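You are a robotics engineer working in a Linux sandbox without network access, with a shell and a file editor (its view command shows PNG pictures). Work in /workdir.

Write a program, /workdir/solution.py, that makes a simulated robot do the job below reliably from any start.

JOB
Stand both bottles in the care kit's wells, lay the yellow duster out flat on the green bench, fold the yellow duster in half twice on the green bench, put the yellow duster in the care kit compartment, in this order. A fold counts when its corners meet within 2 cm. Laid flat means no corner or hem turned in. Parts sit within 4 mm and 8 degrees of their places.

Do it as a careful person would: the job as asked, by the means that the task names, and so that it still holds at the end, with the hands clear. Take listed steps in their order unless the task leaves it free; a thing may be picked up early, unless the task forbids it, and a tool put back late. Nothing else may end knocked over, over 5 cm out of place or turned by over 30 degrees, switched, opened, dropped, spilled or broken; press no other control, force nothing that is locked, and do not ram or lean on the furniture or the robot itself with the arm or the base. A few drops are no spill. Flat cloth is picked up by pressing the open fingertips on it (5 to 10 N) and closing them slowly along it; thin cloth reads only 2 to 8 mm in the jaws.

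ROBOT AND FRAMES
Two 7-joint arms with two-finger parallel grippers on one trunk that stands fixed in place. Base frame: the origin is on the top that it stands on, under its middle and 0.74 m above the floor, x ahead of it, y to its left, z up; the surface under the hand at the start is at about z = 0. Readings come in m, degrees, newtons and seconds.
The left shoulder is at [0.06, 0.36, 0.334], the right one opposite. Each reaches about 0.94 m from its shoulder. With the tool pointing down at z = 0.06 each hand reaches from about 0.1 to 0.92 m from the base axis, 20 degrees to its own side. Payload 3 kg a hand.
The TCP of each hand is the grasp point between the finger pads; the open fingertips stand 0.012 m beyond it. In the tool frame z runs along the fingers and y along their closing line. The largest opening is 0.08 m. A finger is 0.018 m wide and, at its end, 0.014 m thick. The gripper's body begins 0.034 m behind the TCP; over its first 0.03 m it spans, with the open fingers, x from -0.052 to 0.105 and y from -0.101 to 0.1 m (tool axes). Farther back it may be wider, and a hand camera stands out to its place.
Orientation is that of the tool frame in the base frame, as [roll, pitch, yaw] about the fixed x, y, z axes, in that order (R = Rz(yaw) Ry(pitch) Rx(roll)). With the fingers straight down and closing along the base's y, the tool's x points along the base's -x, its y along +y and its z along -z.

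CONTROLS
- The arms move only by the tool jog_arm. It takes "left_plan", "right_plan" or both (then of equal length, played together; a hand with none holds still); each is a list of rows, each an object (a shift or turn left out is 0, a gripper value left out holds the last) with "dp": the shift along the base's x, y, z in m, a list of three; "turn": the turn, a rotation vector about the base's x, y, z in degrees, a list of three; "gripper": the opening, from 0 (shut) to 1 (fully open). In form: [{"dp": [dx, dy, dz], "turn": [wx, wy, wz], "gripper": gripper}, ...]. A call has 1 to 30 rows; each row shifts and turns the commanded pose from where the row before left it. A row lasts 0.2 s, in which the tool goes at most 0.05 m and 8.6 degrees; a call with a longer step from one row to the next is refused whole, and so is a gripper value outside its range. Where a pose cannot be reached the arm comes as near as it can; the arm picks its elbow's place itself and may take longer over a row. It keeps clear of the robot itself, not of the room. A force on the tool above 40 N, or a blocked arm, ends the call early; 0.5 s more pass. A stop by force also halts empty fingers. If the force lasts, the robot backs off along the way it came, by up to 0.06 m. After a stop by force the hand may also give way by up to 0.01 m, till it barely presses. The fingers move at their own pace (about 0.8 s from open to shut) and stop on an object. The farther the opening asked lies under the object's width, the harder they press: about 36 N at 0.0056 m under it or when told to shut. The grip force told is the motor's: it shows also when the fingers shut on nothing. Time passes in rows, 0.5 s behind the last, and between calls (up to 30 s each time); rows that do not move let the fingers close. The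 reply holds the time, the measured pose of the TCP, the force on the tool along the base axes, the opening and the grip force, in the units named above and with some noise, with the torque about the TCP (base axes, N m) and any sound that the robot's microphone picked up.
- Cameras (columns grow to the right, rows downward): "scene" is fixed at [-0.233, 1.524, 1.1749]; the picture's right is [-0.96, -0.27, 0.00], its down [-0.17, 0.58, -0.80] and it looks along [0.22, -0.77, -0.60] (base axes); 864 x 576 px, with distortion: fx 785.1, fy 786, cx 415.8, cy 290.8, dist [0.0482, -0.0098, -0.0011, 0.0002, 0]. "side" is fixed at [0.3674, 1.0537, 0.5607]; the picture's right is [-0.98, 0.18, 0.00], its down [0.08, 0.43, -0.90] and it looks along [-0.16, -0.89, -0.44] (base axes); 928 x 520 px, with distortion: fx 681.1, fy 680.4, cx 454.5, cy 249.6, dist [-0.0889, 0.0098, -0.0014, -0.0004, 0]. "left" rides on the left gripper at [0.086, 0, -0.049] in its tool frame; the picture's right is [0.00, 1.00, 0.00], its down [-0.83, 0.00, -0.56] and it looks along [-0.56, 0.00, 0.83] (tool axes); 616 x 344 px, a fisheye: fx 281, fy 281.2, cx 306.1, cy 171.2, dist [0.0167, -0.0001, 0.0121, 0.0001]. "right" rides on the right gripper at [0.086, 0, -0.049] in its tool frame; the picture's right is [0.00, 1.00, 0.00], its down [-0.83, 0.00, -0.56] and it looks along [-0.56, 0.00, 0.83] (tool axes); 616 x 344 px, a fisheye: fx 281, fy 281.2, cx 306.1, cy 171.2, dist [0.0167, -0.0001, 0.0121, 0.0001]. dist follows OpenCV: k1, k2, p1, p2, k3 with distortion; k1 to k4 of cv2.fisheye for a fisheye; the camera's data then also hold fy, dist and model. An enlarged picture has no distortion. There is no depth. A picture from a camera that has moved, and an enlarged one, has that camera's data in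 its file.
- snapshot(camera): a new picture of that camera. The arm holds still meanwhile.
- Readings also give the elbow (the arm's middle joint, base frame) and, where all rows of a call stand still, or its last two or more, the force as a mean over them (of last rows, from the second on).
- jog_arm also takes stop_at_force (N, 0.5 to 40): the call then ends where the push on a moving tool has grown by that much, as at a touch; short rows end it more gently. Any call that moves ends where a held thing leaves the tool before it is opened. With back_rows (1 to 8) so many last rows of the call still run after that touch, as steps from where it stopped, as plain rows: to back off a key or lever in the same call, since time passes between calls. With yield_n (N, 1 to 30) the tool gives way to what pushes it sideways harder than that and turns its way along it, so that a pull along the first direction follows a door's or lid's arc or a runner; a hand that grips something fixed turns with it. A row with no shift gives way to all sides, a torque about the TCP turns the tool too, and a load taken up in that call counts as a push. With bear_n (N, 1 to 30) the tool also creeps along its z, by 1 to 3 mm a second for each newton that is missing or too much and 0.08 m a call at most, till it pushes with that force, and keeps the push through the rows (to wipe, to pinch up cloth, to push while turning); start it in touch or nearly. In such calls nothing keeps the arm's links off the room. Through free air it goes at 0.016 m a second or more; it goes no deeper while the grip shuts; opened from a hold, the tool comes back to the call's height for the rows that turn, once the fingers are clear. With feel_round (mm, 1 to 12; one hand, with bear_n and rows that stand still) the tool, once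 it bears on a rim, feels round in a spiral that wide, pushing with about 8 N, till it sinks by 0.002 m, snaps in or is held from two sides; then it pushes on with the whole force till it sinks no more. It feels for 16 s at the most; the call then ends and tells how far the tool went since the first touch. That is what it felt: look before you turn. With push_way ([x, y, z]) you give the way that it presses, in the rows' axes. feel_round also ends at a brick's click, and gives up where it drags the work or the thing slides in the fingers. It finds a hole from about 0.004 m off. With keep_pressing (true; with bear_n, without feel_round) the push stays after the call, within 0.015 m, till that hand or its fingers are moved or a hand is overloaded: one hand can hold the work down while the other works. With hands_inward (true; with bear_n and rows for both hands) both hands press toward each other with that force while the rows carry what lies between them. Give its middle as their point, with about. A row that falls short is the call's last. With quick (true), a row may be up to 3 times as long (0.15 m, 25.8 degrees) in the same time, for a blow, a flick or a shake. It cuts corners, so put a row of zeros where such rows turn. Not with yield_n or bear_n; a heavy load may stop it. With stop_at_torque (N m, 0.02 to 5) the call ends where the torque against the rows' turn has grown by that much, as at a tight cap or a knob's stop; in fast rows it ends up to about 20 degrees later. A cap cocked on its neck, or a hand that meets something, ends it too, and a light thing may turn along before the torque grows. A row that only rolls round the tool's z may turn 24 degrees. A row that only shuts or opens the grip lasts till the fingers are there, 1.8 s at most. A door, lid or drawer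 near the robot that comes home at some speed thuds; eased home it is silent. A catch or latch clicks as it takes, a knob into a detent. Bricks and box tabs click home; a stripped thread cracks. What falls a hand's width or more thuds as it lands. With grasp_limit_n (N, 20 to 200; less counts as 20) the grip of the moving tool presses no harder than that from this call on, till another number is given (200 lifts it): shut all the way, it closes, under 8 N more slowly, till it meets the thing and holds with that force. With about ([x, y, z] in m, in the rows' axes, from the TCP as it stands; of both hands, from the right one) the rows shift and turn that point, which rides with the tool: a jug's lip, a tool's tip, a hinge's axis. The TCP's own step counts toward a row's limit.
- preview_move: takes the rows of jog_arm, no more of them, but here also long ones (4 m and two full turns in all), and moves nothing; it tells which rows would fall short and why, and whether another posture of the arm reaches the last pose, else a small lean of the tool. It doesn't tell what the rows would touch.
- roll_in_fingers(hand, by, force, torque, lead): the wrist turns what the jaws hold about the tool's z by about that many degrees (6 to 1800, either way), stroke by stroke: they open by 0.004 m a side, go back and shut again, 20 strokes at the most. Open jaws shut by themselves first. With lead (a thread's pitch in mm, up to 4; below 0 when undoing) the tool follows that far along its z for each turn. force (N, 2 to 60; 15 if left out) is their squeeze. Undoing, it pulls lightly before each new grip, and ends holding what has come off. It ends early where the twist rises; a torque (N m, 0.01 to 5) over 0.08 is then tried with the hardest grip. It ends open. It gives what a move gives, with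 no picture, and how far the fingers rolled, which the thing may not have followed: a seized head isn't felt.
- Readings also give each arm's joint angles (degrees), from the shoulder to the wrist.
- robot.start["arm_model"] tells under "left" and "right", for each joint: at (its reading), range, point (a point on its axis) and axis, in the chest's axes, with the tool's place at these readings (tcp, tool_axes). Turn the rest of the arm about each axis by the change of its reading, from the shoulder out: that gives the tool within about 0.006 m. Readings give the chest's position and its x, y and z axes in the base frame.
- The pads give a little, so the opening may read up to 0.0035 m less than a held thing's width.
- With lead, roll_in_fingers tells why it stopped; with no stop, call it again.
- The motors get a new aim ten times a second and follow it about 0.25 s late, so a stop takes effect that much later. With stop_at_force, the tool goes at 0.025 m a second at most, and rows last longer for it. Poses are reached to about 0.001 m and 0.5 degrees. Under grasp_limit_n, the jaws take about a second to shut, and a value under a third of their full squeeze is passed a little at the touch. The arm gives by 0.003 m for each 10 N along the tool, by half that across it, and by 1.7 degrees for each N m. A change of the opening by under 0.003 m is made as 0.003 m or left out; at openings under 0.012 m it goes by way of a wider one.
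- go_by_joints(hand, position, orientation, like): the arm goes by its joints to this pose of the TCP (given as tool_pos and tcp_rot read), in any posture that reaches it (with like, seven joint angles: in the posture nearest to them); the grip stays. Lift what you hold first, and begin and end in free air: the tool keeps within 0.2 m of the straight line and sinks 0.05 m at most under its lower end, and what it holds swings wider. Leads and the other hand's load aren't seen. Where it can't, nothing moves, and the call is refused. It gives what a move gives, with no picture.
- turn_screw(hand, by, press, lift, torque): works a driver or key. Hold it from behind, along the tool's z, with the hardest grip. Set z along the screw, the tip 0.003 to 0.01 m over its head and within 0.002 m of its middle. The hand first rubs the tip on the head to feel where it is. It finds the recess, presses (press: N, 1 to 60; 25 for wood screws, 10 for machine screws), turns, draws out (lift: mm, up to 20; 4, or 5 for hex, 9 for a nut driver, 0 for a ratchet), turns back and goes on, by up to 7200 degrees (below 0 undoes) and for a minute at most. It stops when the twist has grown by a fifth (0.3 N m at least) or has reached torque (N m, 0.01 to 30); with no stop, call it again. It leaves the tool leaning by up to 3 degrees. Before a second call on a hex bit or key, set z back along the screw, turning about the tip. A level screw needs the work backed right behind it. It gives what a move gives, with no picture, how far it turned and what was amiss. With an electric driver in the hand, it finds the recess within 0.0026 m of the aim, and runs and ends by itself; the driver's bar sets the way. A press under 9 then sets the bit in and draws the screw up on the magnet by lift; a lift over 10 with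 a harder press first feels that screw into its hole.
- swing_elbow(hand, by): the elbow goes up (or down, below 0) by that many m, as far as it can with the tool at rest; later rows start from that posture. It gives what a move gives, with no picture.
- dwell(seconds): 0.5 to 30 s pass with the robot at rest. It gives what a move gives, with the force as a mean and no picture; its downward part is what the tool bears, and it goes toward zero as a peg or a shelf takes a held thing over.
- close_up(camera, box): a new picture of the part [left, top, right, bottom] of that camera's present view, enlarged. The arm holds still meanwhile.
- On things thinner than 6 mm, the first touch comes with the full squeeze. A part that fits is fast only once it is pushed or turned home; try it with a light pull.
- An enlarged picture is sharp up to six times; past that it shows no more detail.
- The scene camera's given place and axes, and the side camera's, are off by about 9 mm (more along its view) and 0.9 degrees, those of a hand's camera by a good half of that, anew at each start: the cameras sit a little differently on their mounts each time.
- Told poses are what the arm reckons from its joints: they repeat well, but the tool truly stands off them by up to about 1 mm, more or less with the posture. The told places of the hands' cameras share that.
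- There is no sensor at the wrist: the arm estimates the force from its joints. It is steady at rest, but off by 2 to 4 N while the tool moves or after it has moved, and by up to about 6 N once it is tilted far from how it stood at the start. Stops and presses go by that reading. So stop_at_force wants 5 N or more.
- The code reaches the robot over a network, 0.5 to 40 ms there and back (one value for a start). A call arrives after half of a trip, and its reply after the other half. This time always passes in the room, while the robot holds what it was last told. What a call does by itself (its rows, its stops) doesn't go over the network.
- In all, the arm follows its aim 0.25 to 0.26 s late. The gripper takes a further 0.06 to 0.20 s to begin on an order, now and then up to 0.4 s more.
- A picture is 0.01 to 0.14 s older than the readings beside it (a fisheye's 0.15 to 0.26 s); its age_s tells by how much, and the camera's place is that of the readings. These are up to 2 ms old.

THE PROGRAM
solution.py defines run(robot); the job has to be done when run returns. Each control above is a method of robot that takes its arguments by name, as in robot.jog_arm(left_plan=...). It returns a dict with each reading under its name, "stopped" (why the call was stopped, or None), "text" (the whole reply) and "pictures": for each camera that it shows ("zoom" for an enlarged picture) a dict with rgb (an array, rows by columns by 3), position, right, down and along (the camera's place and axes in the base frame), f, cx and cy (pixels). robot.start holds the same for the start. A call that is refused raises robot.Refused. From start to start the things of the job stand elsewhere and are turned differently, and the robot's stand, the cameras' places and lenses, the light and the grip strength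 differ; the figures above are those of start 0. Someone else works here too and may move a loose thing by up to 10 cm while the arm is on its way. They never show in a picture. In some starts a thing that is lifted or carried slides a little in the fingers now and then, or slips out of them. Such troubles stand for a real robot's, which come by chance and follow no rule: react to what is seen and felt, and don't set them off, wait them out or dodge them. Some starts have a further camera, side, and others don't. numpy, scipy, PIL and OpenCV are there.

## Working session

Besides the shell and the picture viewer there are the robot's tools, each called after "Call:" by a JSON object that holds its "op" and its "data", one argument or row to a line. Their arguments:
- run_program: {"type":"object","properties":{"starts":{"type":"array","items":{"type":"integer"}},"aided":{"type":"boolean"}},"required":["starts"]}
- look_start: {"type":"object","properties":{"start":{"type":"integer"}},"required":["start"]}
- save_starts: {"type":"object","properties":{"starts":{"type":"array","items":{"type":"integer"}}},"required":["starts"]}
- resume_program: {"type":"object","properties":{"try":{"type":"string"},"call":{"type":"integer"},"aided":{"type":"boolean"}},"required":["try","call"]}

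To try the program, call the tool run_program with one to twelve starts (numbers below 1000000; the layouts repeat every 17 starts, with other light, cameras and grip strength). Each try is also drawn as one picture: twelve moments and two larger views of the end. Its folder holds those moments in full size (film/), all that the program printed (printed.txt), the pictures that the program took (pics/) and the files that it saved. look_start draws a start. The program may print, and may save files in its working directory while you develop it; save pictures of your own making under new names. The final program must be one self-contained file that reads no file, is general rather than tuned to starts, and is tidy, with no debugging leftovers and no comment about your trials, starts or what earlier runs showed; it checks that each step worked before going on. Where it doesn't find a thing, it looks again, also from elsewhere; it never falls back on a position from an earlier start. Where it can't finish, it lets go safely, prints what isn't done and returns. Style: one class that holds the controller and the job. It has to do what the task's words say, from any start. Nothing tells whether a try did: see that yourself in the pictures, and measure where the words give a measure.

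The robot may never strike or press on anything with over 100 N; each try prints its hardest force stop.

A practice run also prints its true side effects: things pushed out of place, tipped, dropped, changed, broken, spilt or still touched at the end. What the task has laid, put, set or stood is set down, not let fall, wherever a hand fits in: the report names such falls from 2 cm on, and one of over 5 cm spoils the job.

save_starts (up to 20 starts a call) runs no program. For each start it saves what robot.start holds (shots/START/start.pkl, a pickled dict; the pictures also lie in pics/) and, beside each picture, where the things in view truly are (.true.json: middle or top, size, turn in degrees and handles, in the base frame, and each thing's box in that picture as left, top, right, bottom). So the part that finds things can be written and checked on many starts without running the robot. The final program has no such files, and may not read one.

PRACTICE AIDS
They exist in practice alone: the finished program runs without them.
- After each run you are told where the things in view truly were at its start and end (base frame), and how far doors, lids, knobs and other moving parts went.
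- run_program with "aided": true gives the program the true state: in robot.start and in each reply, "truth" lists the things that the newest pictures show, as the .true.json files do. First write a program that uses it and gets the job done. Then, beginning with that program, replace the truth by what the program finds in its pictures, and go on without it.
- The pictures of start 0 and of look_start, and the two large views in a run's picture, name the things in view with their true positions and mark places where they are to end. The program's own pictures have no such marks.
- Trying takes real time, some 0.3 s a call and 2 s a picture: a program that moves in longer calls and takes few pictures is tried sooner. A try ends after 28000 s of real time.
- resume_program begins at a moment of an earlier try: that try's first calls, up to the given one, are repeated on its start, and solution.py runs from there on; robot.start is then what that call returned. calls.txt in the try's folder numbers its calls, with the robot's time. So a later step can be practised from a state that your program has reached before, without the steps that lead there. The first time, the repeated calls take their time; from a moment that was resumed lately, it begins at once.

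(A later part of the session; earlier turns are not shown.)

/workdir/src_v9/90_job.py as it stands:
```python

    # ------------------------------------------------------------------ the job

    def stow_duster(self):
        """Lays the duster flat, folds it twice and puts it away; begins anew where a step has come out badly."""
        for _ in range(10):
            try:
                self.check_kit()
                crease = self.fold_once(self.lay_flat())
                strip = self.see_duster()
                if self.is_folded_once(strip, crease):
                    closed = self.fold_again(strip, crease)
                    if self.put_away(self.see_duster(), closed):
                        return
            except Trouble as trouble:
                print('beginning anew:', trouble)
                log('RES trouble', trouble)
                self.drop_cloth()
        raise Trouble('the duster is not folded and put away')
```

```bash
cd /workdir; ls src; wc -l src/*.py; cat dev/build.sh; cat src/40_bottles.py
```

```text
00_head.py
10_math.py
20_motion.py
30_seeing.py
40_bottles.py
50_duster.py
60_cloth.py
70_fold.py
80_stow.py
90_job.py
99_run.py
    71 src/00_head.py
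   224 src/10_math.py
   372 src/20_motion.py
   349 src/30_seeing.py
   182 src/40_bottles.py
   116 src/50_duster.py
   354 src/60_cloth.py
   168 src/70_fold.py
   135 src/80_stow.py
    57 src/90_job.py
     4 src/99_run.py
  2032 total
#!/bin/bash
# build.sh [experiment.py ...]
cd /workdir
if [ -z "$1" ]; then cat src/*.py > solution.py; else cat $(ls src/*.py | grep -v 99_) dev/starts.py dev/debug.py "$@" > solution.py; fi
python3 -c "import ast;ast.parse(open('solution.py').read())" && wc -l solution.py

    # ------------------------------------------------------------------ bottles

    def plan_bottle(self, name):
        """The hand, and its poses at the bottle's cap and in the well, for carrying it upright."""
        bottle, (place, floor) = BOTTLES[name], self.bottles[name]
        well, grip = self.on_kit(bottle['well']), bottle['height'] - 0.004
        others, self.bottles = self.bottles, {key: spot for key, spot in self.bottles.items() if key != name}
        yaws, plans = np.arange(-180.0, 181.0, 10.0), []
        for hand, pitch in itertools.product(HANDS, range(-40, 65, 10)):
            picks = np.array([pose_of(place, floor + grip, yaw, pitch, opening=0.06) for yaw in yaws])
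            drops = np.array([pose_of(well, KIT_FLOOR + grip, yaw, pitch, opening=0.04) for yaw in yaws])
            lacks = [np.maximum(0.011 - np.min([self.margins(hand, stage) for stage in (
                poses, changed(poses, z=poses[0, 2] + 0.04), drawn_back(poses, 0.05))], axis=0), 0)
                for poses in (picks, drops)]
            cost = (300 * np.add.outer(*lacks) + np.abs(np.subtract.outer(yaws, yaws)) / 150
                    + np.abs(yaws - self.aim[hand][3])[:, None] / 200 + abs(pitch) / (40 if pitch > 0 else 25)
                    + (1.5 if hand == LEFT else 0))
            pick, drop = np.unravel_index(np.argmin(cost), cost.shape)
            plans.append((cost.min(), hand, picks[pick], drops[drop]))
        self.bottles = others
        return min(plans, key=lambda plan: plan[0])[1:]

    def take_bottle(self, name):
        """Grips the bottle by its cap. Returns the hand and its poses here and in the well, or None."""
        hand, pick, drop = self.plan_bottle(name)
        if not self.travel({hand: changed(drawn_back(pick, 0.05), opening=FULL_OPENING)}):
            return None
        place, floor = self.bottles.pop(name)
        seen = self.find_bottle([self.picture(hand, pick[:3] - [0, 0, 0.03], 260)], name, place, floor)
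        if seen is None:
            return None
        if np.linalg.norm(seen - place) > 0.015:
            self.bottles[name] = (seen, floor)
            return None
        pick = changed(pick, xy=seen)
        if self.move({hand: drawn_back(pick, 0.035)}, {hand: pick, 'step': 0.02}, {'rows': 1}):
            self.move({hand: changed(pick, opening=0.03)}, {hand: changed(pick, opening=0.0)}, {'rows': 1})
        if self.holds_cap(hand):
            return hand, pick, drop
        self.let_go(hand, 0.06)
        return None

    def holds_cap(self, hand):
        return abs(self.state[hand + '_opening'] - 2 * CAP_RADIUS) < 0.005 and self.aim[hand][6] == 0

    def let_go(self, hand, opening):
        """Opens the jaws where they are and draws the hand back."""
        self.load.pop(hand, None)
        pose = changed(self.aim[hand], opening=opening)
        self.move({hand: pose}, {hand: drawn_back(pose, 0.05), 'step': 0.025}, {'rows': 1})

    def set_in_well(self, hand, name, drop):
        """Carries the held bottle low to its well and eases it in. Returns whether it went in."""
        bottle, seated = BOTTLES[name], drop[2]
        self.load[hand] = np.array([[0, 0, -depth, bottle['radius']]
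                                    for depth in (0.03, 0.055, bottle['height'] - bottle['radius'] - 0.006)])
        over = changed(drop, z=seated + KIT_TOP - KIT_FLOOR + 0.008, opening=0.0)
        for _ in range(4):
            aside = changed(over, xy=over[:2] + (0.035 + 0.0004 * max(over[4], 0)) * heading(over[3]))
            if not self.carry(hand, aside if self.margins(hand, aside)[0] > 0 else over):
                return False
            self.follow_kit([self.picture(hand, raised(over[:2], KIT_TOP), 320)])
            log('RES kit', self.kit)
            expected, over = over, changed(over, xy=self.on_kit(bottle['well']))
            if np.linalg.norm(over - expected) < 0.008:
                break
            turns = np.arange(-90.0, 91, 10)
            poses = changed(np.tile(over, (len(turns), 1)), yaw=over[3] + turns)
            lack = np.maximum(0.011 - np.minimum(self.margins(hand, poses), self.margins(hand, changed(poses, z=seated))), 0)
            over = poses[np.argmin(300 * lack + np.abs(turns) / 150)]
        self.move({hand: over}, {'rows': 1})
        self.move({hand: changed(over, z=seated - 0.002)}, step=0.005, stop_at_force=6)
        log('RES first', name, self.aim[hand][2] - seated, over)
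        for width in (4, 12):
            if self.aim[hand][2] > seated + 0.012 and self.holds_cap(hand):
                self.move({hand: self.aim[hand], 'rows': 2}, bear_n=10, feel_round=width, push_way=[0, 0, -1])
                log('RES felt', name, self.aim[hand][2] - seated, self.aim[hand][:2] - over[:2])
        return self.aim[hand][2] < seated + 0.012

    def set_back(self, hand, pick):
        """Stands the held bottle where it was taken from."""
        self.carry(hand, changed(pick, z=self.aim[hand][2] + 0.01, opening=0.0))
        self.move({hand: changed(self.aim[hand], z=pick[2] - 0.003)}, step=0.005, stop_at_force=6)

    def righting_plans(self, bottle, grip, angle):
        """Plans, the cheapest first, that take a lying bottle at this point and stand it on free bench."""
        places = grid(np.arange(0.3, 0.62, 0.06), np.arange(-0.48, 0.1, 0.06))
        room = np.min([self.ground_room(places)] + [np.linalg.norm(places - other, axis=1) - 0.04
                                                    for other, _ in self.bottles.values()], axis=0)
        places = places[np.argsort(np.linalg.norm(places - grip, axis=1) + 10 * np.maximum(0.07 - room, 0))[:8]]
        tracks = []
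        for flip, lean, turn, place in itertools.product(range(-360, 361, 180), (0, 15, 30), range(-180, 181, 30), places):
            way, z = (-1) ** (flip // 180), bottle['radius'] + KIT_FLOOR * (self.off_kit(grip) == 0)
            pick = pose_of(grip, z + 0.001, angle + flip, way * lean, opening=2 * bottle['radius'] + 0.02)
            end = changed(pick, place, bottle['waist'] + 0.006, pick[3] + turn, way * (lean - 90))
            if max(abs(pick[3]), abs(end[3])) < 200:
                tracks.append([pick, *np.linspace(changed(pick, z=0.2), changed(end, z=0.2), 6), end])
        tracks, plans = np.array(tracks), []
        effort = np.abs(tracks[:, -1, 3] - tracks[:, 0, 3]) / 120 + np.abs(tracks[:, -1, 4]) / 30
        for hand in HANDS:
            margins = self.pair_margins({hand: tracks.reshape(-1, 7), OTHER[hand]: self.resting(OTHER[hand])})
            costs = effort + 500 * np.maximum(0.01 - margins, 0).reshape(len(tracks), -1).sum(axis=1)
            plans += [(costs[index], index, [{hand: pose} for pose in tracks[index]]) for index in np.argsort(costs)[:40:10]]
        return sorted(plans, key=lambda plan: plan[0])

    def stand_up(self, name, grip, angle):
        """Takes a lying bottle by its waist, turns it upright and stands it on the bench. Returns where, roughly."""
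        bottle = BOTTLES[name]
        legs = self.approach(self.righting_plans(bottle, grip, angle), 2 * WORST_COST, 8)[1]
        if not legs:
            return grip
        (hand, pick), = legs[0].items()
        if self.move(legs[0], {'rows': 1}, step=0.015):
            self.move(*shut(legs[:1]), {'rows': 2})
        if abs(self.state[hand + '_opening'] - 2 * bottle['radius']) < 0.005 and self.move(*shut(legs[1:]), step=0.02):
            self.move({hand: changed(self.aim[hand], z=self.aim[hand][2] - 0.02)}, step=0.002, stop_at_force=6)
        elif self.holds_cloth(hand):
            self.move({hand: changed(self.aim[hand], z=pick[2])}, step=0.005, stop_at_force=6)
        place = self.aim[hand][:2]
        self.let_go(hand, pick[6])
        self.move({hand: changed(self.aim[hand], z=0.2)})
        return place

    def look_for_bottle(self, name, near):
        """Looks for a bottle from above where it last was, then from elsewhere; stands it up if it has fallen."""
        views, targets = [], [(near, None), (near, 60), (self.kit[:2], 0), ((0.42, -0.15), 0), ((0.45, -0.45), 0)]
        while targets and len(views) < 10:
            target, yaw = targets.pop(0)
            views.append(self.look_at(RIGHT, raised(target, 0.05), 0.33, yaw, 360))
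            fallen = self.find_fallen(views[-1], name, target)
            fallen = fallen and self.find_fallen(self.look_at(RIGHT, raised(fallen[0], 0.02), 0.3), name, fallen[0])
            if fallen:
                near = self.stand_up(name, *fallen)
                targets[:0] = [(near, None), (near, 60)]
                continue
            place = self.find_bottle(views[-2:], name, near) if target is near else self.find_bottle(views[-2:], name)
            if place is not None:
                self.bottles[name] = (place, 0.0)
                return
        raise Trouble('the ' + name + ' is not to be seen standing')

    def stands_in_well(self, name, view):
        """Whether a view shows the bottle standing in its well; it is then known to be there."""
        well = self.on_kit(BOTTLES[name]['well'])
        place = self.find_bottle([view], name, well, KIT_FLOOR)
        log('RES check', name, None if place is None else place - well)
        if place is None or np.linalg.norm(place - well) > 0.007:
            return False
        self.bottles[name] = (well, KIT_FLOOR)
        return True

    def stow_bottle(self, name):
        """Stands a bottle in its well, and sees that it stands there."""
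        bottle, last = BOTTLES[name], np.array([0.45, -0.3])
        for _ in range(6):
            if name not in self.bottles:
                self.look_for_bottle(name, last)
            last = self.bottles[name][0]
            held = self.take_bottle(name)
            if not held:
                continue
            hand, pick, drop = held
            if not self.set_in_well(hand, name, drop) and self.holds_cap(hand):
                self.set_back(hand, pick)
            last = self.aim[hand][:2]
            self.let_go(hand, 0.04)
            well = self.on_kit(bottle['well'])
            if np.linalg.norm(last - well) < 0.02 and self.stands_in_well(name, self.picture(hand, raised(well, 0.07), 260)):
                return
        raise Trouble('the ' + name + ' is not in its well')

    def check_bottles(self):
        """Sees that both bottles stand in their wells, from several sides if need be."""
        doubted = list(BOTTLES)
        for yaw in (None, 50, -50, 0):
            view = self.look_at(RIGHT, raised(self.on_kit((0.08, 0)), 0.06), 0.3, yaw, 300)
            self.follow_kit([view])
            doubted = [name for name in doubted if not self.stands_in_well(name, view)]
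            if not doubted:
                return
        raise Trouble('the ' + ' and the '.join(doubted) + ' cannot be seen standing in the care kit')
```

```bash
cd /workdir; cat src/00_head.py; cat src/90_job.py; cat src/99_run.py
```

```text
"""Stows two bottles in a care kit, then spreads, folds and stows a duster.

A hand pose is the array [x, y, z, yaw, pitch, roll, opening]: the TCP in m, the turn about the
vertical (0: jaws close along y, camera toward the robot), the degrees by which the wrist leans
away from the camera (pitch) and along the closing line (roll), and the jaws' opening in m.
"""
import itertools
import time

import cv2
import numpy as np
from scipy.optimize import least_squares
from scipy.sparse.csgraph import dijkstra
from scipy.spatial.transform import Rotation

LEFT, RIGHT = 'left', 'right'
HANDS = (LEFT, RIGHT)
OTHER = {LEFT: RIGHT, RIGHT: LEFT}
SIDE = {LEFT: 1.0, RIGHT: -1.0}
SQUARE = np.array([[1, 1], [-1, 1], [-1, -1], [1, -1]])
FULL_OPENING = 0.08
FINGERS_DOWN = Rotation.from_euler('y', 180, degrees=True)
CAMERA_MOUNT = np.array([0.086, 0.0, -0.049])
CAMERA_AXES = np.array([[0, 1, 0], [-0.827, 0, -0.562], [-0.562, 0, 0.827]])

# Balls (tool x, y, z, radius) that enclose the two fingers, the gripper, its camera and the wrist.
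HAND_BALLS = np.array([
    [0, 0, -0.004, 0.014], [0, 0, -0.004, 0.014], [0, -0.07, -0.066, 0.036], [0, -0.025, -0.066, 0.036],
    [0, 0.025, -0.066, 0.036], [0, 0.07, -0.066, 0.036], [0.088, 0, -0.052, 0.022],
    [0.05, 0, -0.08, 0.025], [-0.035, 0, -0.07, 0.028], [0, -0.04, -0.13, 0.052],
    [0, 0.04, -0.13, 0.052], [0, 0, -0.19, 0.058], [0, 0, -0.255, 0.05]])
UPPER_ARM, FOREARM, WRIST_OFFSET, HAND_LENGTH = 0.327, 0.393, 0.088, 0.2104
FOREARM_KINK, SPAN_RANGE = 0.215, (0.245, 0.68)
LINK_RADII = (0.08, 0.085, 0.075, 0.07, 0.075, 0.085, 0.085)
JOINT_LIMITS = ((-160, -95, -60, 10, -130, 5, -204), (160, 95, 60, 171, 130, 175, 115))
ELBOW = len(HAND_BALLS) + 5
# The (pitch, roll) from which a hand's lean is picked, when one hand works and when two do.
LEANS = {1: np.array(list(itertools.product(range(-40, 61, 10), range(-30, 31, 15))), float),
         2: np.array(list(itertools.product((-30, -20, -10, 0, 10, 20, 32, 45), (-18, 0, 18))), float)}
MAST_BALLS = np.array([[0, 0, z, 0.06] for z in np.arange(0.03, 0.9, 0.08)])
BASE_BALLS = np.array([[0, 0, -0.28, 0.085], [0, 0, -0.2, 0.075], [0, 0, -0.11, 0.085], [0, 0, 0, 0.11]])

# The left hand's poses for the first look over the bench; the right hand mirrors them.
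SURVEY = ((0.42, 0.33, 0.4, 0, 15, 0), (0.45, 0.22, 0.33, -65, 25, 0), (0.4, 0.36, 0.3, 35, 5, 0), (0.44, 0.2, 0.36, 0, 18, 12))
MAP_ORIGIN, MAP_SHAPE, MAP_CELL = np.array([-0.1, -0.8]), (450, 800), 0.002
CLUTTER_HEIGHT, HANDLE_HEIGHT = 0.12, 0.063
TRAVEL_HEIGHT, SWING_DISTANCE, SMOOTH, STEADY, WORST_COST = 0.1, 0.15, 0.03, 100.0, 14.0

# The kit's own frame has its origin in the kit's middle and x toward the wells.
KIT_HALF, KIT_TOP, KIT_FLOOR = np.array([0.135, 0.105]), 0.03, 0.005
COMPARTMENT_MIDDLE, COMPARTMENT_HALF = np.array([-0.0315, 0.0]), np.array([0.098, 0.1])
CAP_RADIUS, CAP_HEIGHT, SHOULDER_HEIGHT = 0.01, 0.018, 0.012
BOTTLES = {
    'yellow oil bottle': dict(radius=0.015, height=0.098, waist=0.062, label=(0.029, 0.0635), well=(0.1, -0.048), white=False),
    'white polish bottle': dict(radius=0.02, height=0.113, waist=0.076, label=(0.0425, 0.0765), well=(0.1, 0.047), white=True)}

DUSTER, LAYER, TWILL, FINGER_HALF = 0.315, 0.0023, 0.0095, 0.009
NARROW_PINCH, PINCH, WIDE_PINCH = 0.03, 0.044, 0.074
HEM_INSET, BEAK, ASTRIDE, SWEEP, FOLD_GAP = 0.012, 0.028, 0.124, 0.048, 0.02
# Stops of the hands with a hanging duster: how far short of their goal, and how high the fingertips are.
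LANDING = ((0.18, 0.33), (0.283, 0.28), (0.213, 0.25), (0.143, 0.2), (0.088, 0.145), (0.053, 0.095), (0.023, 0.055),
           (-0.014, 0.024), (0, 0.005))
# What the jaws read with a pleat of so many layers between them.
ANY_LAYERS, ONE_LAYER = (0.0009, 1.0), (0.0009, 0.0034)

# Seconds of real time for the whole job, and for one round of spreading, folding and putting away.
PATIENCE, ROUND_TIME = 26000, 1700


class Trouble(Exception):
    """A step could not be done."""

    # ------------------------------------------------------------------ the job

    def time_left(self):
        return PATIENCE - (time.monotonic() - self.began)

    def fold_and_put_away(self):
        """One round with the duster. Returns how far apart its corners lie in the compartment, or None.

        A fold that has come out badly is opened again, unless there is no time for another round.
        """
        self.check_kit()
        crease = self.fold_once(self.lay_flat())
        strip = self.see_duster()
        self.note(what='F1')
        if not self.is_folded_once(strip, crease) and (self.time_left() > ROUND_TIME or strip['size'][0] < 0.13):
            return self.unfold(strip, turned(-crease, 45))
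        closed = self.fold_again(strip, crease)
        packet = self.see_duster()
        self.note(what='F2')
        if not self.is_folded_twice(packet, closed) and self.time_left() > ROUND_TIME:
            return self.unfold(packet, -closed)
        return self.put_away(packet, closed)

    def stow_duster(self):
        """Lays the duster flat, folds it twice and puts it away; begins anew where a step has come out badly."""
        mishaps = 0
        while self.time_left() > 0 and mishaps < 20:
            try:
                gap = self.fold_and_put_away()
                log('RES gap', gap)
            except (Trouble, self.robot.Refused) as trouble:
                print('beginning anew:', trouble)
                log('RES trouble', trouble)
                self.drop_cloth()
                mishaps, gap = mishaps + 1, None
            if gap is not None and gap < FOLD_GAP:
                return
            if gap is not None and self.time_left() < 3 * ROUND_TIME:
                raise Trouble('the duster is put away, but its corners lie %.0f mm apart' % (1000 * gap))
        raise Trouble('the duster is not folded and put away')

    def work(self):
        """Does the job, or as much of it as can be done in order, and takes the hands away."""
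        steps = [(self.survey, (), 'find the things')]
        steps += [(self.stow_bottle, (name,), 'stand the %s in its well' % name) for name in BOTTLES]
        steps += [(self.stow_duster, (), 'lay the duster flat, fold it twice and put it in the compartment'),
                  (self.check_bottles, (), 'see that the bottles still stand in their wells')]
        try:
            while steps:
                steps[0][0](*steps[0][1])
                steps.pop(0)
        except (Trouble, self.robot.Refused) as trouble:
            print('stopped:', trouble)
            print('not done:', '; '.join(step[2] for step in steps))
        self.drop_cloth()
        self.travel({})


def run(robot):
    Job(robot).work()
```

```bash
cd /workdir; cat src/20_motion.py
```

```text
class Job:
    """The controller of both arms and the job that it does."""

    def __init__(self, robot):
        self.robot = robot
        self.state = robot.start
        self.began = time.monotonic()
        self.aim = {hand: pose_of((0, 0), 0) for hand in HANDS}
        for hand in HANDS:
            self.aim[hand] = self.measured(hand)
        self.camera_error = {hand: np.zeros(6) for hand in HANDS}
        self.bench_colour = {}
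        self.free = np.zeros(MAP_SHAPE, np.uint8)
        self.overhang = np.zeros(MAP_SHAPE, bool)
        self.room = None
        self.walls = None
        self.kit = None
        self.bottles = {}
        self.load = {}
        self.pinch_width = {}
        self.laid = np.zeros(2)
        self.tugged = 0.0
        self.duster_place = np.array([0.36, 0.28])
        self.chance = np.random.default_rng(0)

    # ------------------------------------------------------------------ moving

    def measured(self, hand):
        """The pose as the arm reads it, with the opening last asked for."""
        position = self.state[hand + '_tool_pos']
        return oriented(changed(self.aim[hand], xy=position[:2], z=position[2]),
                        Rotation.from_euler('xyz', self.state[hand + '_tcp_rot'], degrees=True))

    def move(self, *legs, step=0.045, **options):
        """Goes through legs, each {hand: pose} with an optional 'step' (m a row) or 'rows'.

        Returns whether the hands got to the last pose without a stop.
        """
        hands = [hand for hand in HANDS if any(hand in leg for leg in legs)]
        if not hands:
            return True
        track, turn = [{hand: self.aim[hand] for hand in hands}], 22.0 if 'quick' in options else 8.0
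        for leg in legs:
            begin = track[-1]
            shift = {hand: leg.get(hand, begin[hand]) - begin[hand] for hand in hands}
            rows = max(leg.get('rows', 1), *(
                int(np.ceil(max(np.linalg.norm(d[:3]) / leg.get('step', step), np.linalg.norm(d[3:6]) / turn) - 1e-6))
                for d in shift.values()))
            for row in range(1, rows + 1):
                track.append({hand: changed(begin[hand] + shift[hand] * row / rows,
                                            opening=begin[hand][6] + shift[hand][6]) for hand in hands})
        while len(track) > 1:
            part = track[:31]
            if self.play(part, options):
                track = track[len(part) - 1:]
            elif options or 'left the tool' not in str(self.state['stopped']) or not all(map(self.holds_cloth, hands)):
                return False
            else:
                done = np.argmin([sum(np.linalg.norm((stop[hand] - self.aim[hand])[:3]) for hand in hands) for stop in part])
                track = [{hand: self.aim[hand] for hand in hands}] + track[done + 1:]
                if len(track) > 1:
                    track.insert(1, {hand: (track[0][hand] + track[1][hand]) / 2 for hand in hands})
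        return True

    @staticmethod
    def rows_along(poses):
        """The rows of a plan that leads from each pose to the next."""
        return [{'dp': (after - before)[:3].tolist(),
                 'turn': (rotation_of(after) * rotation_of(before).inv()).as_rotvec(degrees=True).tolist(),
                 'gripper': float(np.clip(after[6] / FULL_OPENING, 0, 1))} for before, after in zip(poses, poses[1:])]

    def play(self, track, options):
        """One call of jog_arm along a track of poses."""
        plans = {hand + '_plan': self.rows_along([stop[hand] for stop in track]) for hand in track[0]}
        self.state = self.robot.jog_arm(**plans, **options)
        arrived = not self.state['stopped']
        for hand, goal in track[-1].items():
            self.aim[hand] = goal
            off = self.measured(hand) - goal
            if 'bear_n' not in options:
                arrived = arrived and np.linalg.norm(off[:3]) < 0.012 and np.linalg.norm(off[3:6]) < 5
        for hand, goal in track[-1].items():
            if not arrived or 'bear_n' in options:
                self.aim[hand] = self.measured(hand)
        return arrived

    def margins(self, hand, poses):
        """How far (m) each pose is from the arm's limits and from touching the room; below 0 is bad."""
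        poses = np.atleast_2d(poses)
        balls, slack, _ = arm_balls(hand, poses)
        if hand in self.load:
            balls = np.concatenate([balls, self.load[hand] + np.pad(poses[:, None, :3], ((0, 0), (0, 0), (0, 1)))], axis=1)
        return np.minimum(slack, self.clearance(hand, balls))

    def clearance(self, hand, balls):
        """How far each set of an arm's balls is from the robot's trunk, the walls and the things on the bench."""
        x, y, z, radius = np.moveaxis(balls, 2, 0)
        gaps = [ball_gap(balls[:, :14], MAST_BALLS), (z - radius)[:, 2:].min(axis=1) + 0.006]
        for owner in HANDS:
            gaps.append(ball_gap(balls[:, :14 if owner == hand else 20], BASE_BALLS + [*shoulder_of(owner), 0]))
        if self.room is not None:
            front, right = self.walls
            gaps.append((np.minimum(front - x - np.where(z > 0.2, 0.025, 0.0), y - right) - radius).min(axis=1))
            cells = np.clip(np.rint((balls[..., :2] - MAP_ORIGIN) / MAP_CELL).astype(int), 0, np.array(MAP_SHAPE) - 1)
            above = np.maximum(z - CLUTTER_HEIGHT, 0)
            gaps.append((np.hypot(self.room[cells[..., 0], cells[..., 1]], above) - radius).min(axis=1))
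        if self.kit is not None:
            local = np.abs(turned(balls[..., :2] - self.kit[:2], -self.kit[2]))
            outside = np.linalg.norm(np.maximum(local - KIT_HALF, 0), axis=-1)
            clear = np.hypot(outside, np.maximum(z - KIT_TOP, 0)) - radius
            inside = np.abs(turned(balls[:, :2, :2] - self.on_kit(COMPARTMENT_MIDDLE), -self.kit[2]))
            clear[:, :2] = np.maximum(clear[:, :2], (COMPARTMENT_HALF - inside).min(axis=(1, 2))[:, None] - radius[:, :2])
            gaps.append(clear.min(axis=1) + 0.004)
        for name, (place, floor) in self.bottles.items():
            outside = np.maximum(np.linalg.norm(balls[..., :2] - place, axis=-1) - BOTTLES[name]['radius'], 0)
            gaps.append((np.hypot(outside, np.maximum(z - floor - BOTTLES[name]['height'], 0)) - radius).min(axis=1))
        return np.min(gaps, axis=0)

    def pair_margins(self, poses):
        """The margins of both arms at {hand: poses}, which includes the gap between them."""
        poses = {hand: np.atleast_2d(poses.get(hand, self.aim[hand])) for hand in HANDS}
        gap = ball_gap(*(arm_balls(hand, poses[hand])[0] for hand in HANDS)) - 0.005
        return np.minimum(gap, np.minimum(*(self.margins(hand, poses[hand]) for hand in HANDS)))

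    def feasible(self, legs, allowance=0.002):
        """Whether the arms reach these legs without touching anything."""
        tracks = {hand: [leg.get(hand, self.resting(hand)) for leg in legs] for hand in HANDS}
        return self.pair_margins(tracks).min() > -allowance

    def on_kit(self, local):
        return self.kit[:2] + turned(local, self.kit[2])

    def carry(self, hand, goal):
        """Takes a loaded hand to the goal: up to the goal's height, and across past everything."""
        first = changed(self.aim[hand], z=max(self.aim[hand][2], goal[2]))
        middle = (first + goal) / 2
        vias = np.array([changed(middle, xy=middle[:2] + shift) for shift in grid(*[np.arange(-3, 4) * 0.05] * 2)])
        share = np.linspace(0, 1, 9)[1:, None, None]
        samples = np.concatenate([first + (vias - first) * share, vias + (goal - vias) * share[:-1]])
        ends = min(0.008, *self.margins(hand, [first, goal]))
        lack = np.maximum(ends - self.margins(hand, samples.reshape(-1, 7)).reshape(-1, len(vias)).min(axis=0), 0)
        length = sum(np.linalg.norm((vias - end)[:, :2], axis=1) for end in (first, goal))
        return self.move({hand: first}, {hand: vias[np.argmin(length + 100 * lack)]}, {hand: goal}, step=0.012)

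    def arm_at(self, hand, joints):
        """The TCP, the tool's axes, the wrist and the elbow at each row of joint angles."""
        start = self.robot.start
        model, joints = start['arm_model'][hand], np.atleast_2d(joints)
        tips = model['tcp'] + np.vstack([np.zeros(3), model['tool_axes']])
        points = np.tile([model['point'][3], model['point'][5], *tips], (len(joints), 1, 1))
        for index in reversed(range(7)):
            turn = Rotation.from_rotvec(np.outer(model['at'][index] - joints[:, index], unit(model['axis'][index])), degrees=True)
            beyond, pivot = slice((index > 2) + (index > 4), None), model['point'][index]
            points[:, beyond] = (points[:, beyond] - pivot) @ turn.as_matrix() + pivot
        points += start['chest position']
        return points[:, 2], (points[:, 3:] - points[:, 2:3]).transpose(0, 2, 1), points[:, 1], points[:, 0]

    def joints_for(self, hand, pose):
        """The joint angles that reach a pose with the elbow up, or None."""
        axes, direction = rotation_of(pose).as_matrix(), bearing(pose[:3] - shoulder_of(hand))

        def misfit(joints):
            places, turns, _, _ = self.arm_at(hand, joints)
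            return np.concatenate([places[0] - pose[:3], 0.2 * (turns[0] - axes).ravel(), joints[2:3] * 1e-4])

        guess = [-SIDE[hand] * direction, 10, 0, 110, 0, 60, SIDE[hand] * (pose[3] - direction)]
        fit = least_squares(misfit, np.clip(guess, *JOINT_LIMITS), bounds=JOINT_LIMITS, max_nfev=40)
        return fit.x if np.abs(fit.fun[:12]).max() < 0.002 else None

    def stations(self, hand, goal):
        """(pose, joint angles) by which an arm may pass, from where it is to a goal; None if that is out of reach."""
        here = self.aim[hand]
        poses = [self.resting(hand)] + [changed(pose, z=max(pose[2] + 0.06, 0.24)) for pose in (here, goal)]
        poses += [changed((here + goal) / 2, z=0.3, pitch=0, roll=0), changed(self.resting(hand), yaw=goal[3], pitch=0), goal]
        stations = [(here, np.array(self.state[hand + '_joint angles']))]
        stations += [(pose, self.joints_for(hand, pose)) for pose in poses]
        return None if stations[-1][1] is None else [station for station in stations if station[1] is not None]

    def swing_costs(self, hand, stations):
        """For each pair of stations: the arm's balls on the way by the joints, and what that way costs."""
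        joints = np.array([station[1] for station in stations])
        shifts = joints[None] - joints[:, None]
        samples = joints[:, None, None] + shifts[:, :, None] * np.linspace(0, 1, 15)[:, None]
        places, axes, wrist, elbow = self.arm_at(hand, samples.reshape(-1, 7))
        balls = enclosing_balls(hand, places, axes, np.full(len(places), FULL_OPENING), wrist, elbow)
        gaps = np.minimum(self.clearance(hand, balls), places[:, 2] - 0.06).reshape(samples.shape[:3])
        lack = np.maximum(np.minimum(0.012, gaps[..., [0, -1]].min(axis=2) - 0.002) - gaps.min(axis=2), 0)
        span = np.abs(shifts).max(axis=2)
        costs = np.where(span < 4, 0.01, 1 + span / 60) + 1000 * (lack + np.maximum(-gaps[..., -1], 0))
        return balls.reshape(*samples.shape[:3], -1, 4), costs

    def swings(self, goals, barred):
        """The (hand, pose, joint angles) by which the arms get to their goals, one move after another, or None."""
        stations = {hand: self.stations(hand, goals[hand]) for hand in HANDS}
        if None in stations.values():
            return None
        ways = {hand: self.swing_costs(hand, stations[hand]) for hand in HANDS}
        counts = [len(stations[hand]) for hand in HANDS]
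        graph = np.zeros(counts * 2)
        for hand, parked in itertools.product(HANDS, range(max(counts))):
            if parked < len(stations[OTHER[hand]]):
                moving, standing = ways[hand][0], ways[OTHER[hand]][0][parked, parked, 0]
                tips = np.linalg.norm(moving[..., :2, :3].mean(axis=-2) - standing[:2, :3].mean(axis=0), axis=-1)
                gaps = np.minimum(ball_gap(moving, standing), tips - SWING_DISTANCE)
                costs = ways[hand][1] + 300 * np.maximum(0.012 - gaps[..., 1:].min(axis=2), 0)
                poses = np.array([station[0][:6] for station in stations[hand]])
                for ends in barred[hand]:
                    costs += 50 * np.outer(*(np.abs(poses - end[:6]).max(axis=1) < 0.01 for end in ends))
                costs[1:, 0] = 0
                graph[np.s_[:, parked, :, parked] if hand == LEFT else np.s_[parked, :, parked, :]] += costs
        previous = dijkstra(graph.reshape(np.prod(counts), -1), indices=0, return_predecessors=True)[1]
        node, moves = len(previous) - 1, []
        while node > 0:
            after, node = divmod(node, counts[1]), previous[node]
            which = int(after[0] == node // counts[1])
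            moves.insert(0, (HANDS[which], *stations[HANDS[which]][after[which]]))
        return moves

    def travel(self, goals):
        """Takes empty hands to their goals through free air; a hand without a goal goes to rest.

        Returns whether they got there.
        """
        goals = {hand: goals.get(hand, self.resting(hand)) for hand in HANDS}
        barred = {hand: [] for hand in HANDS}
        for attempt in range(5):
            self.shift(self.parted(self.aim))
            if attempt == 3:
                self.shift({hand: changed(pose, pose[:2] + [0, 0.08 * SIDE[hand]], max(pose[2], 0.24))
                            for hand, pose in self.aim.items() if SIDE[hand] * pose[1] < 0.3})
            moves = self.swings(self.parted(goals), barred)
            if moves is None:
                break
            for hand, pose, joints in moves:
                begin = self.aim[hand]
                if not self.swing(hand, pose, joints):
                    barred[hand].append((begin, pose))
                    break
            else:
                if self.shift(goals):
                    return True
        log('RES travel failed', goals)
        return False

    def shift(self, poses):
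        """Moves those hands that aren't at these poses yet."""
        return self.move({hand: pose for hand, pose in poses.items() if not np.allclose(pose, self.aim[hand], atol=1e-3)})

    @staticmethod
    def parted(poses):
        """The poses of both hands raised and drawn apart as far as a move by the joints wants."""
        line = poses[LEFT][:3] - poses[RIGHT][:3]
        away = unit(line[:2]) * max(SWING_DISTANCE + 0.03 - np.linalg.norm(line), 0) / 2
        return {hand: changed(pose, pose[:2] + SIDE[hand] * away, max(pose[2], TRAVEL_HEIGHT)) for hand, pose in poses.items()}

    def swing(self, hand, pose, joints):
        """Moves an arm by its joints, unless it is nearly there. Returns whether it arrived."""
        if np.abs(joints - self.state[hand + '_joint angles']).max() < 4:
            return True
        try:
            self.state = self.robot.go_by_joints(hand=hand, position=pose[:3].tolist(), like=joints.tolist(),
                                                 orientation=rotation_of(pose).as_euler('xyz', degrees=True).tolist())
        except self.robot.Refused as refusal:
            log('RES refused', refusal, hand, pose, joints, self.state[hand + '_joint angles'])
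            line = np.linspace(self.aim[hand], changed(pose, opening=self.aim[hand][6]), 12)
            return self.pair_margins({hand: line}).min() > 0 and self.move({hand: line[-1]})
        self.aim[hand] = changed(pose, opening=self.aim[hand][6])
        log('   swing', hand, pose, joints, self.state[hand + '_joint angles'], self.measured(hand) - pose, self.state['stopped'])
        if self.state['stopped']:
            self.aim[hand] = self.measured(hand)
        return not self.state['stopped']

    def reachable(self, legs):
        """Whether the robot expects to get through these legs from where it is."""
        plans = {hand + '_plan': self.rows_along([self.aim[hand]] + [leg[hand] for leg in legs]) for hand in legs[0]}
        text = self.robot.preview_move(**plans)['text']
        log('RES preview' if 'fall short' in text else '  preview', text)
        return 'fall short' not in text

    def lean_options(self, hand, track, leans):
        """Each pose of a track in all leans, and what each costs; on the bench both fingertips stay level."""
        poses = changed(np.repeat(track[:, None], len(leans), axis=1), pitch=leans[:, 0], roll=leans[:, 1])
        costs = np.where(track[:, 2:3] < 0.03, (leans[:, 0] / 20) ** 2 + 100 * np.abs(leans[:, 1]),
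                         np.sum((leans / 60) ** 2, axis=1))
        balls, _, twist = arm_balls(hand, poses.reshape(-1, 7))
        outward = track[:, :2] - shoulder_of(hand)[:2]
        outward = np.repeat(outward / np.linalg.norm(outward, axis=1, keepdims=True), len(leans), axis=0)
        cramped = np.maximum(-0.13 - np.sum((balls[:, ELBOW, :2] - shoulder_of(hand)[:2]) * outward, axis=1), 0)
        lack = np.maximum(0.01 - self.margins(hand, poses.reshape(-1, 7)), 0)
        strain = 1000 * lack + 15 * cramped + np.maximum(twist - 65, 0) / 12
        return poses, costs + strain.reshape(costs.shape), balls.reshape(*costs.shape, -1, 4)

    def best_leans(self, options, stiffness=0.005):
        """The cost and {hand: track} of the leans that suit both arms; a hand without options rests.

        Each degree by which a lean changes along the way costs as much as stiffness.
        """
        options, leans = dict(options), LEANS[len(options)]
        count = len(next(iter(options.values()))[0])
        for hand in set(HANDS) - set(options):
            rest = self.resting(hand)
            options[hand] = [np.tile(part, (count,) + (1,) * part.ndim) for part in (
                rest[None], np.zeros(1), arm_balls(hand, rest)[0])]
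        (left, left_costs, left_balls), (right, right_costs, right_balls) = (options[hand] for hand in HANDS)
        gap = ball_gap(left_balls[:, :, None], right_balls[:, None])
        costs = (left_costs[:, :, None] + right_costs[:, None] + 600 * np.maximum(0.005 - gap, 0)
                 + 40 * np.maximum(0.03 - gap, 0)).reshape(count, -1)
        pairs = np.array(np.unravel_index(np.arange(costs.shape[1]), gap.shape[1:]))
        change = stiffness * sum(np.abs(leans[:, None] - leans).sum(axis=2)[np.ix_(picks, picks)] for picks in pairs)
        for stop in range(1, count):
            costs[stop] += (costs[stop - 1] + change).min(axis=1)
        path = [np.argmin(costs[-1])]
        for stop in reversed(range(count - 1)):
            path.insert(0, np.argmin(costs[stop] + change[path[0]]))
        return costs[-1].min(), {LEFT: left[range(count), pairs[0, path]], RIGHT: right[range(count), pairs[1, path]]}

    def leaned(self, tracks, stiffness=0.005):
        """The legs along {hand: track}, with leans that keep the arms within reach and off everything."""
        options = {hand: self.lean_options(hand, np.array(track), LEANS[len(tracks)]) for hand, track in tracks.items()}
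        leaned = self.best_leans(options, stiffness)[1]
        return [dict(zip(tracks, poses)) for poses in zip(*(leaned[hand] for hand in tracks))]

    def plans_for(self, ways, stiffness=0.005):
        """Yields plans for these ways, the cheapest first, with hands, yaws and leans picked.

        A way is (cost, tracks, plays): one or two tracks of upright poses, and by how many degrees the yaw of
        each may differ. A plan is the cost, the way's index, and the legs, whose hands come in the tracks' order.
        """
        candidates, ready = [], []
        for index, (cost, tracks, plays) in enumerate(ways):
            options = [{hand: [] for hand in HANDS} for _ in tracks]
            for (number, track), hand in itertools.product(enumerate(tracks), HANDS):
                for flip, play in itertools.product(range(-360, 361, 180), {-plays[number], 0, plays[number]}):
                    yaws = track[:, 3] + flip + play
                    if np.abs(yaws).max() < 200:
                        option = self.lean_options(hand, changed(track, yaw=yaws), LEANS[len(tracks)])
                        crossing = np.maximum(-SIDE[hand] * track[:, 1], 0)
                        crossing = 4 * crossing.mean() + 60 * max(crossing.max() - 0.17, 0)
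                        options[number][hand].append((abs(play) / 60 + np.abs(yaws).mean() / 200 + crossing, option))
            for hands in itertools.permutations(HANDS, len(tracks)):
                for choice in itertools.product(*(option[hand] for option, hand in zip(options, hands))):
                    extra = cost + sum(part[0] for part in choice)
                    bound = extra + sum(part[1][1].min(axis=1).sum() for part in choice)
                    candidates.append((bound, extra, index, {hand: part[1] for hand, part in zip(hands, choice)}))
        for bound, extra, index, options in sorted(candidates, key=lambda candidate: candidate[0])[:24]:
            while ready and ready[0][0] <= bound:
                yield ready.pop(0)
            cost, tracks = self.best_leans(options, stiffness)
            ready.append((cost + extra, index, [dict(zip(options, poses)) for poses in zip(*map(tracks.get, options))]))
            ready.sort(key=lambda plan: plan[0])
        yield from ready

    def approach(self, plans, limit, checked=1):
        """Goes above the start of the first plan that costs less than limit and whose first legs the robot reaches.

        Returns its index and legs, or None for both.
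        """
        for cost, index, legs in itertools.islice(plans, 4):
            log('  option', round(cost, 1), index, legs[0])
            if cost > limit:
                break
            if self.travel(self.above(legs[0], 0.05)) and self.reachable(legs[:checked]):
                self.note(legs[0], cost)
                return index, legs
        return None, None

    @staticmethod
    def resting(hand):
        """A pose high on the hand's own side, out of the other's way."""
        return pose_of((0.5, 0.37 * SIDE[hand]), 0.3, 0, 10)
```

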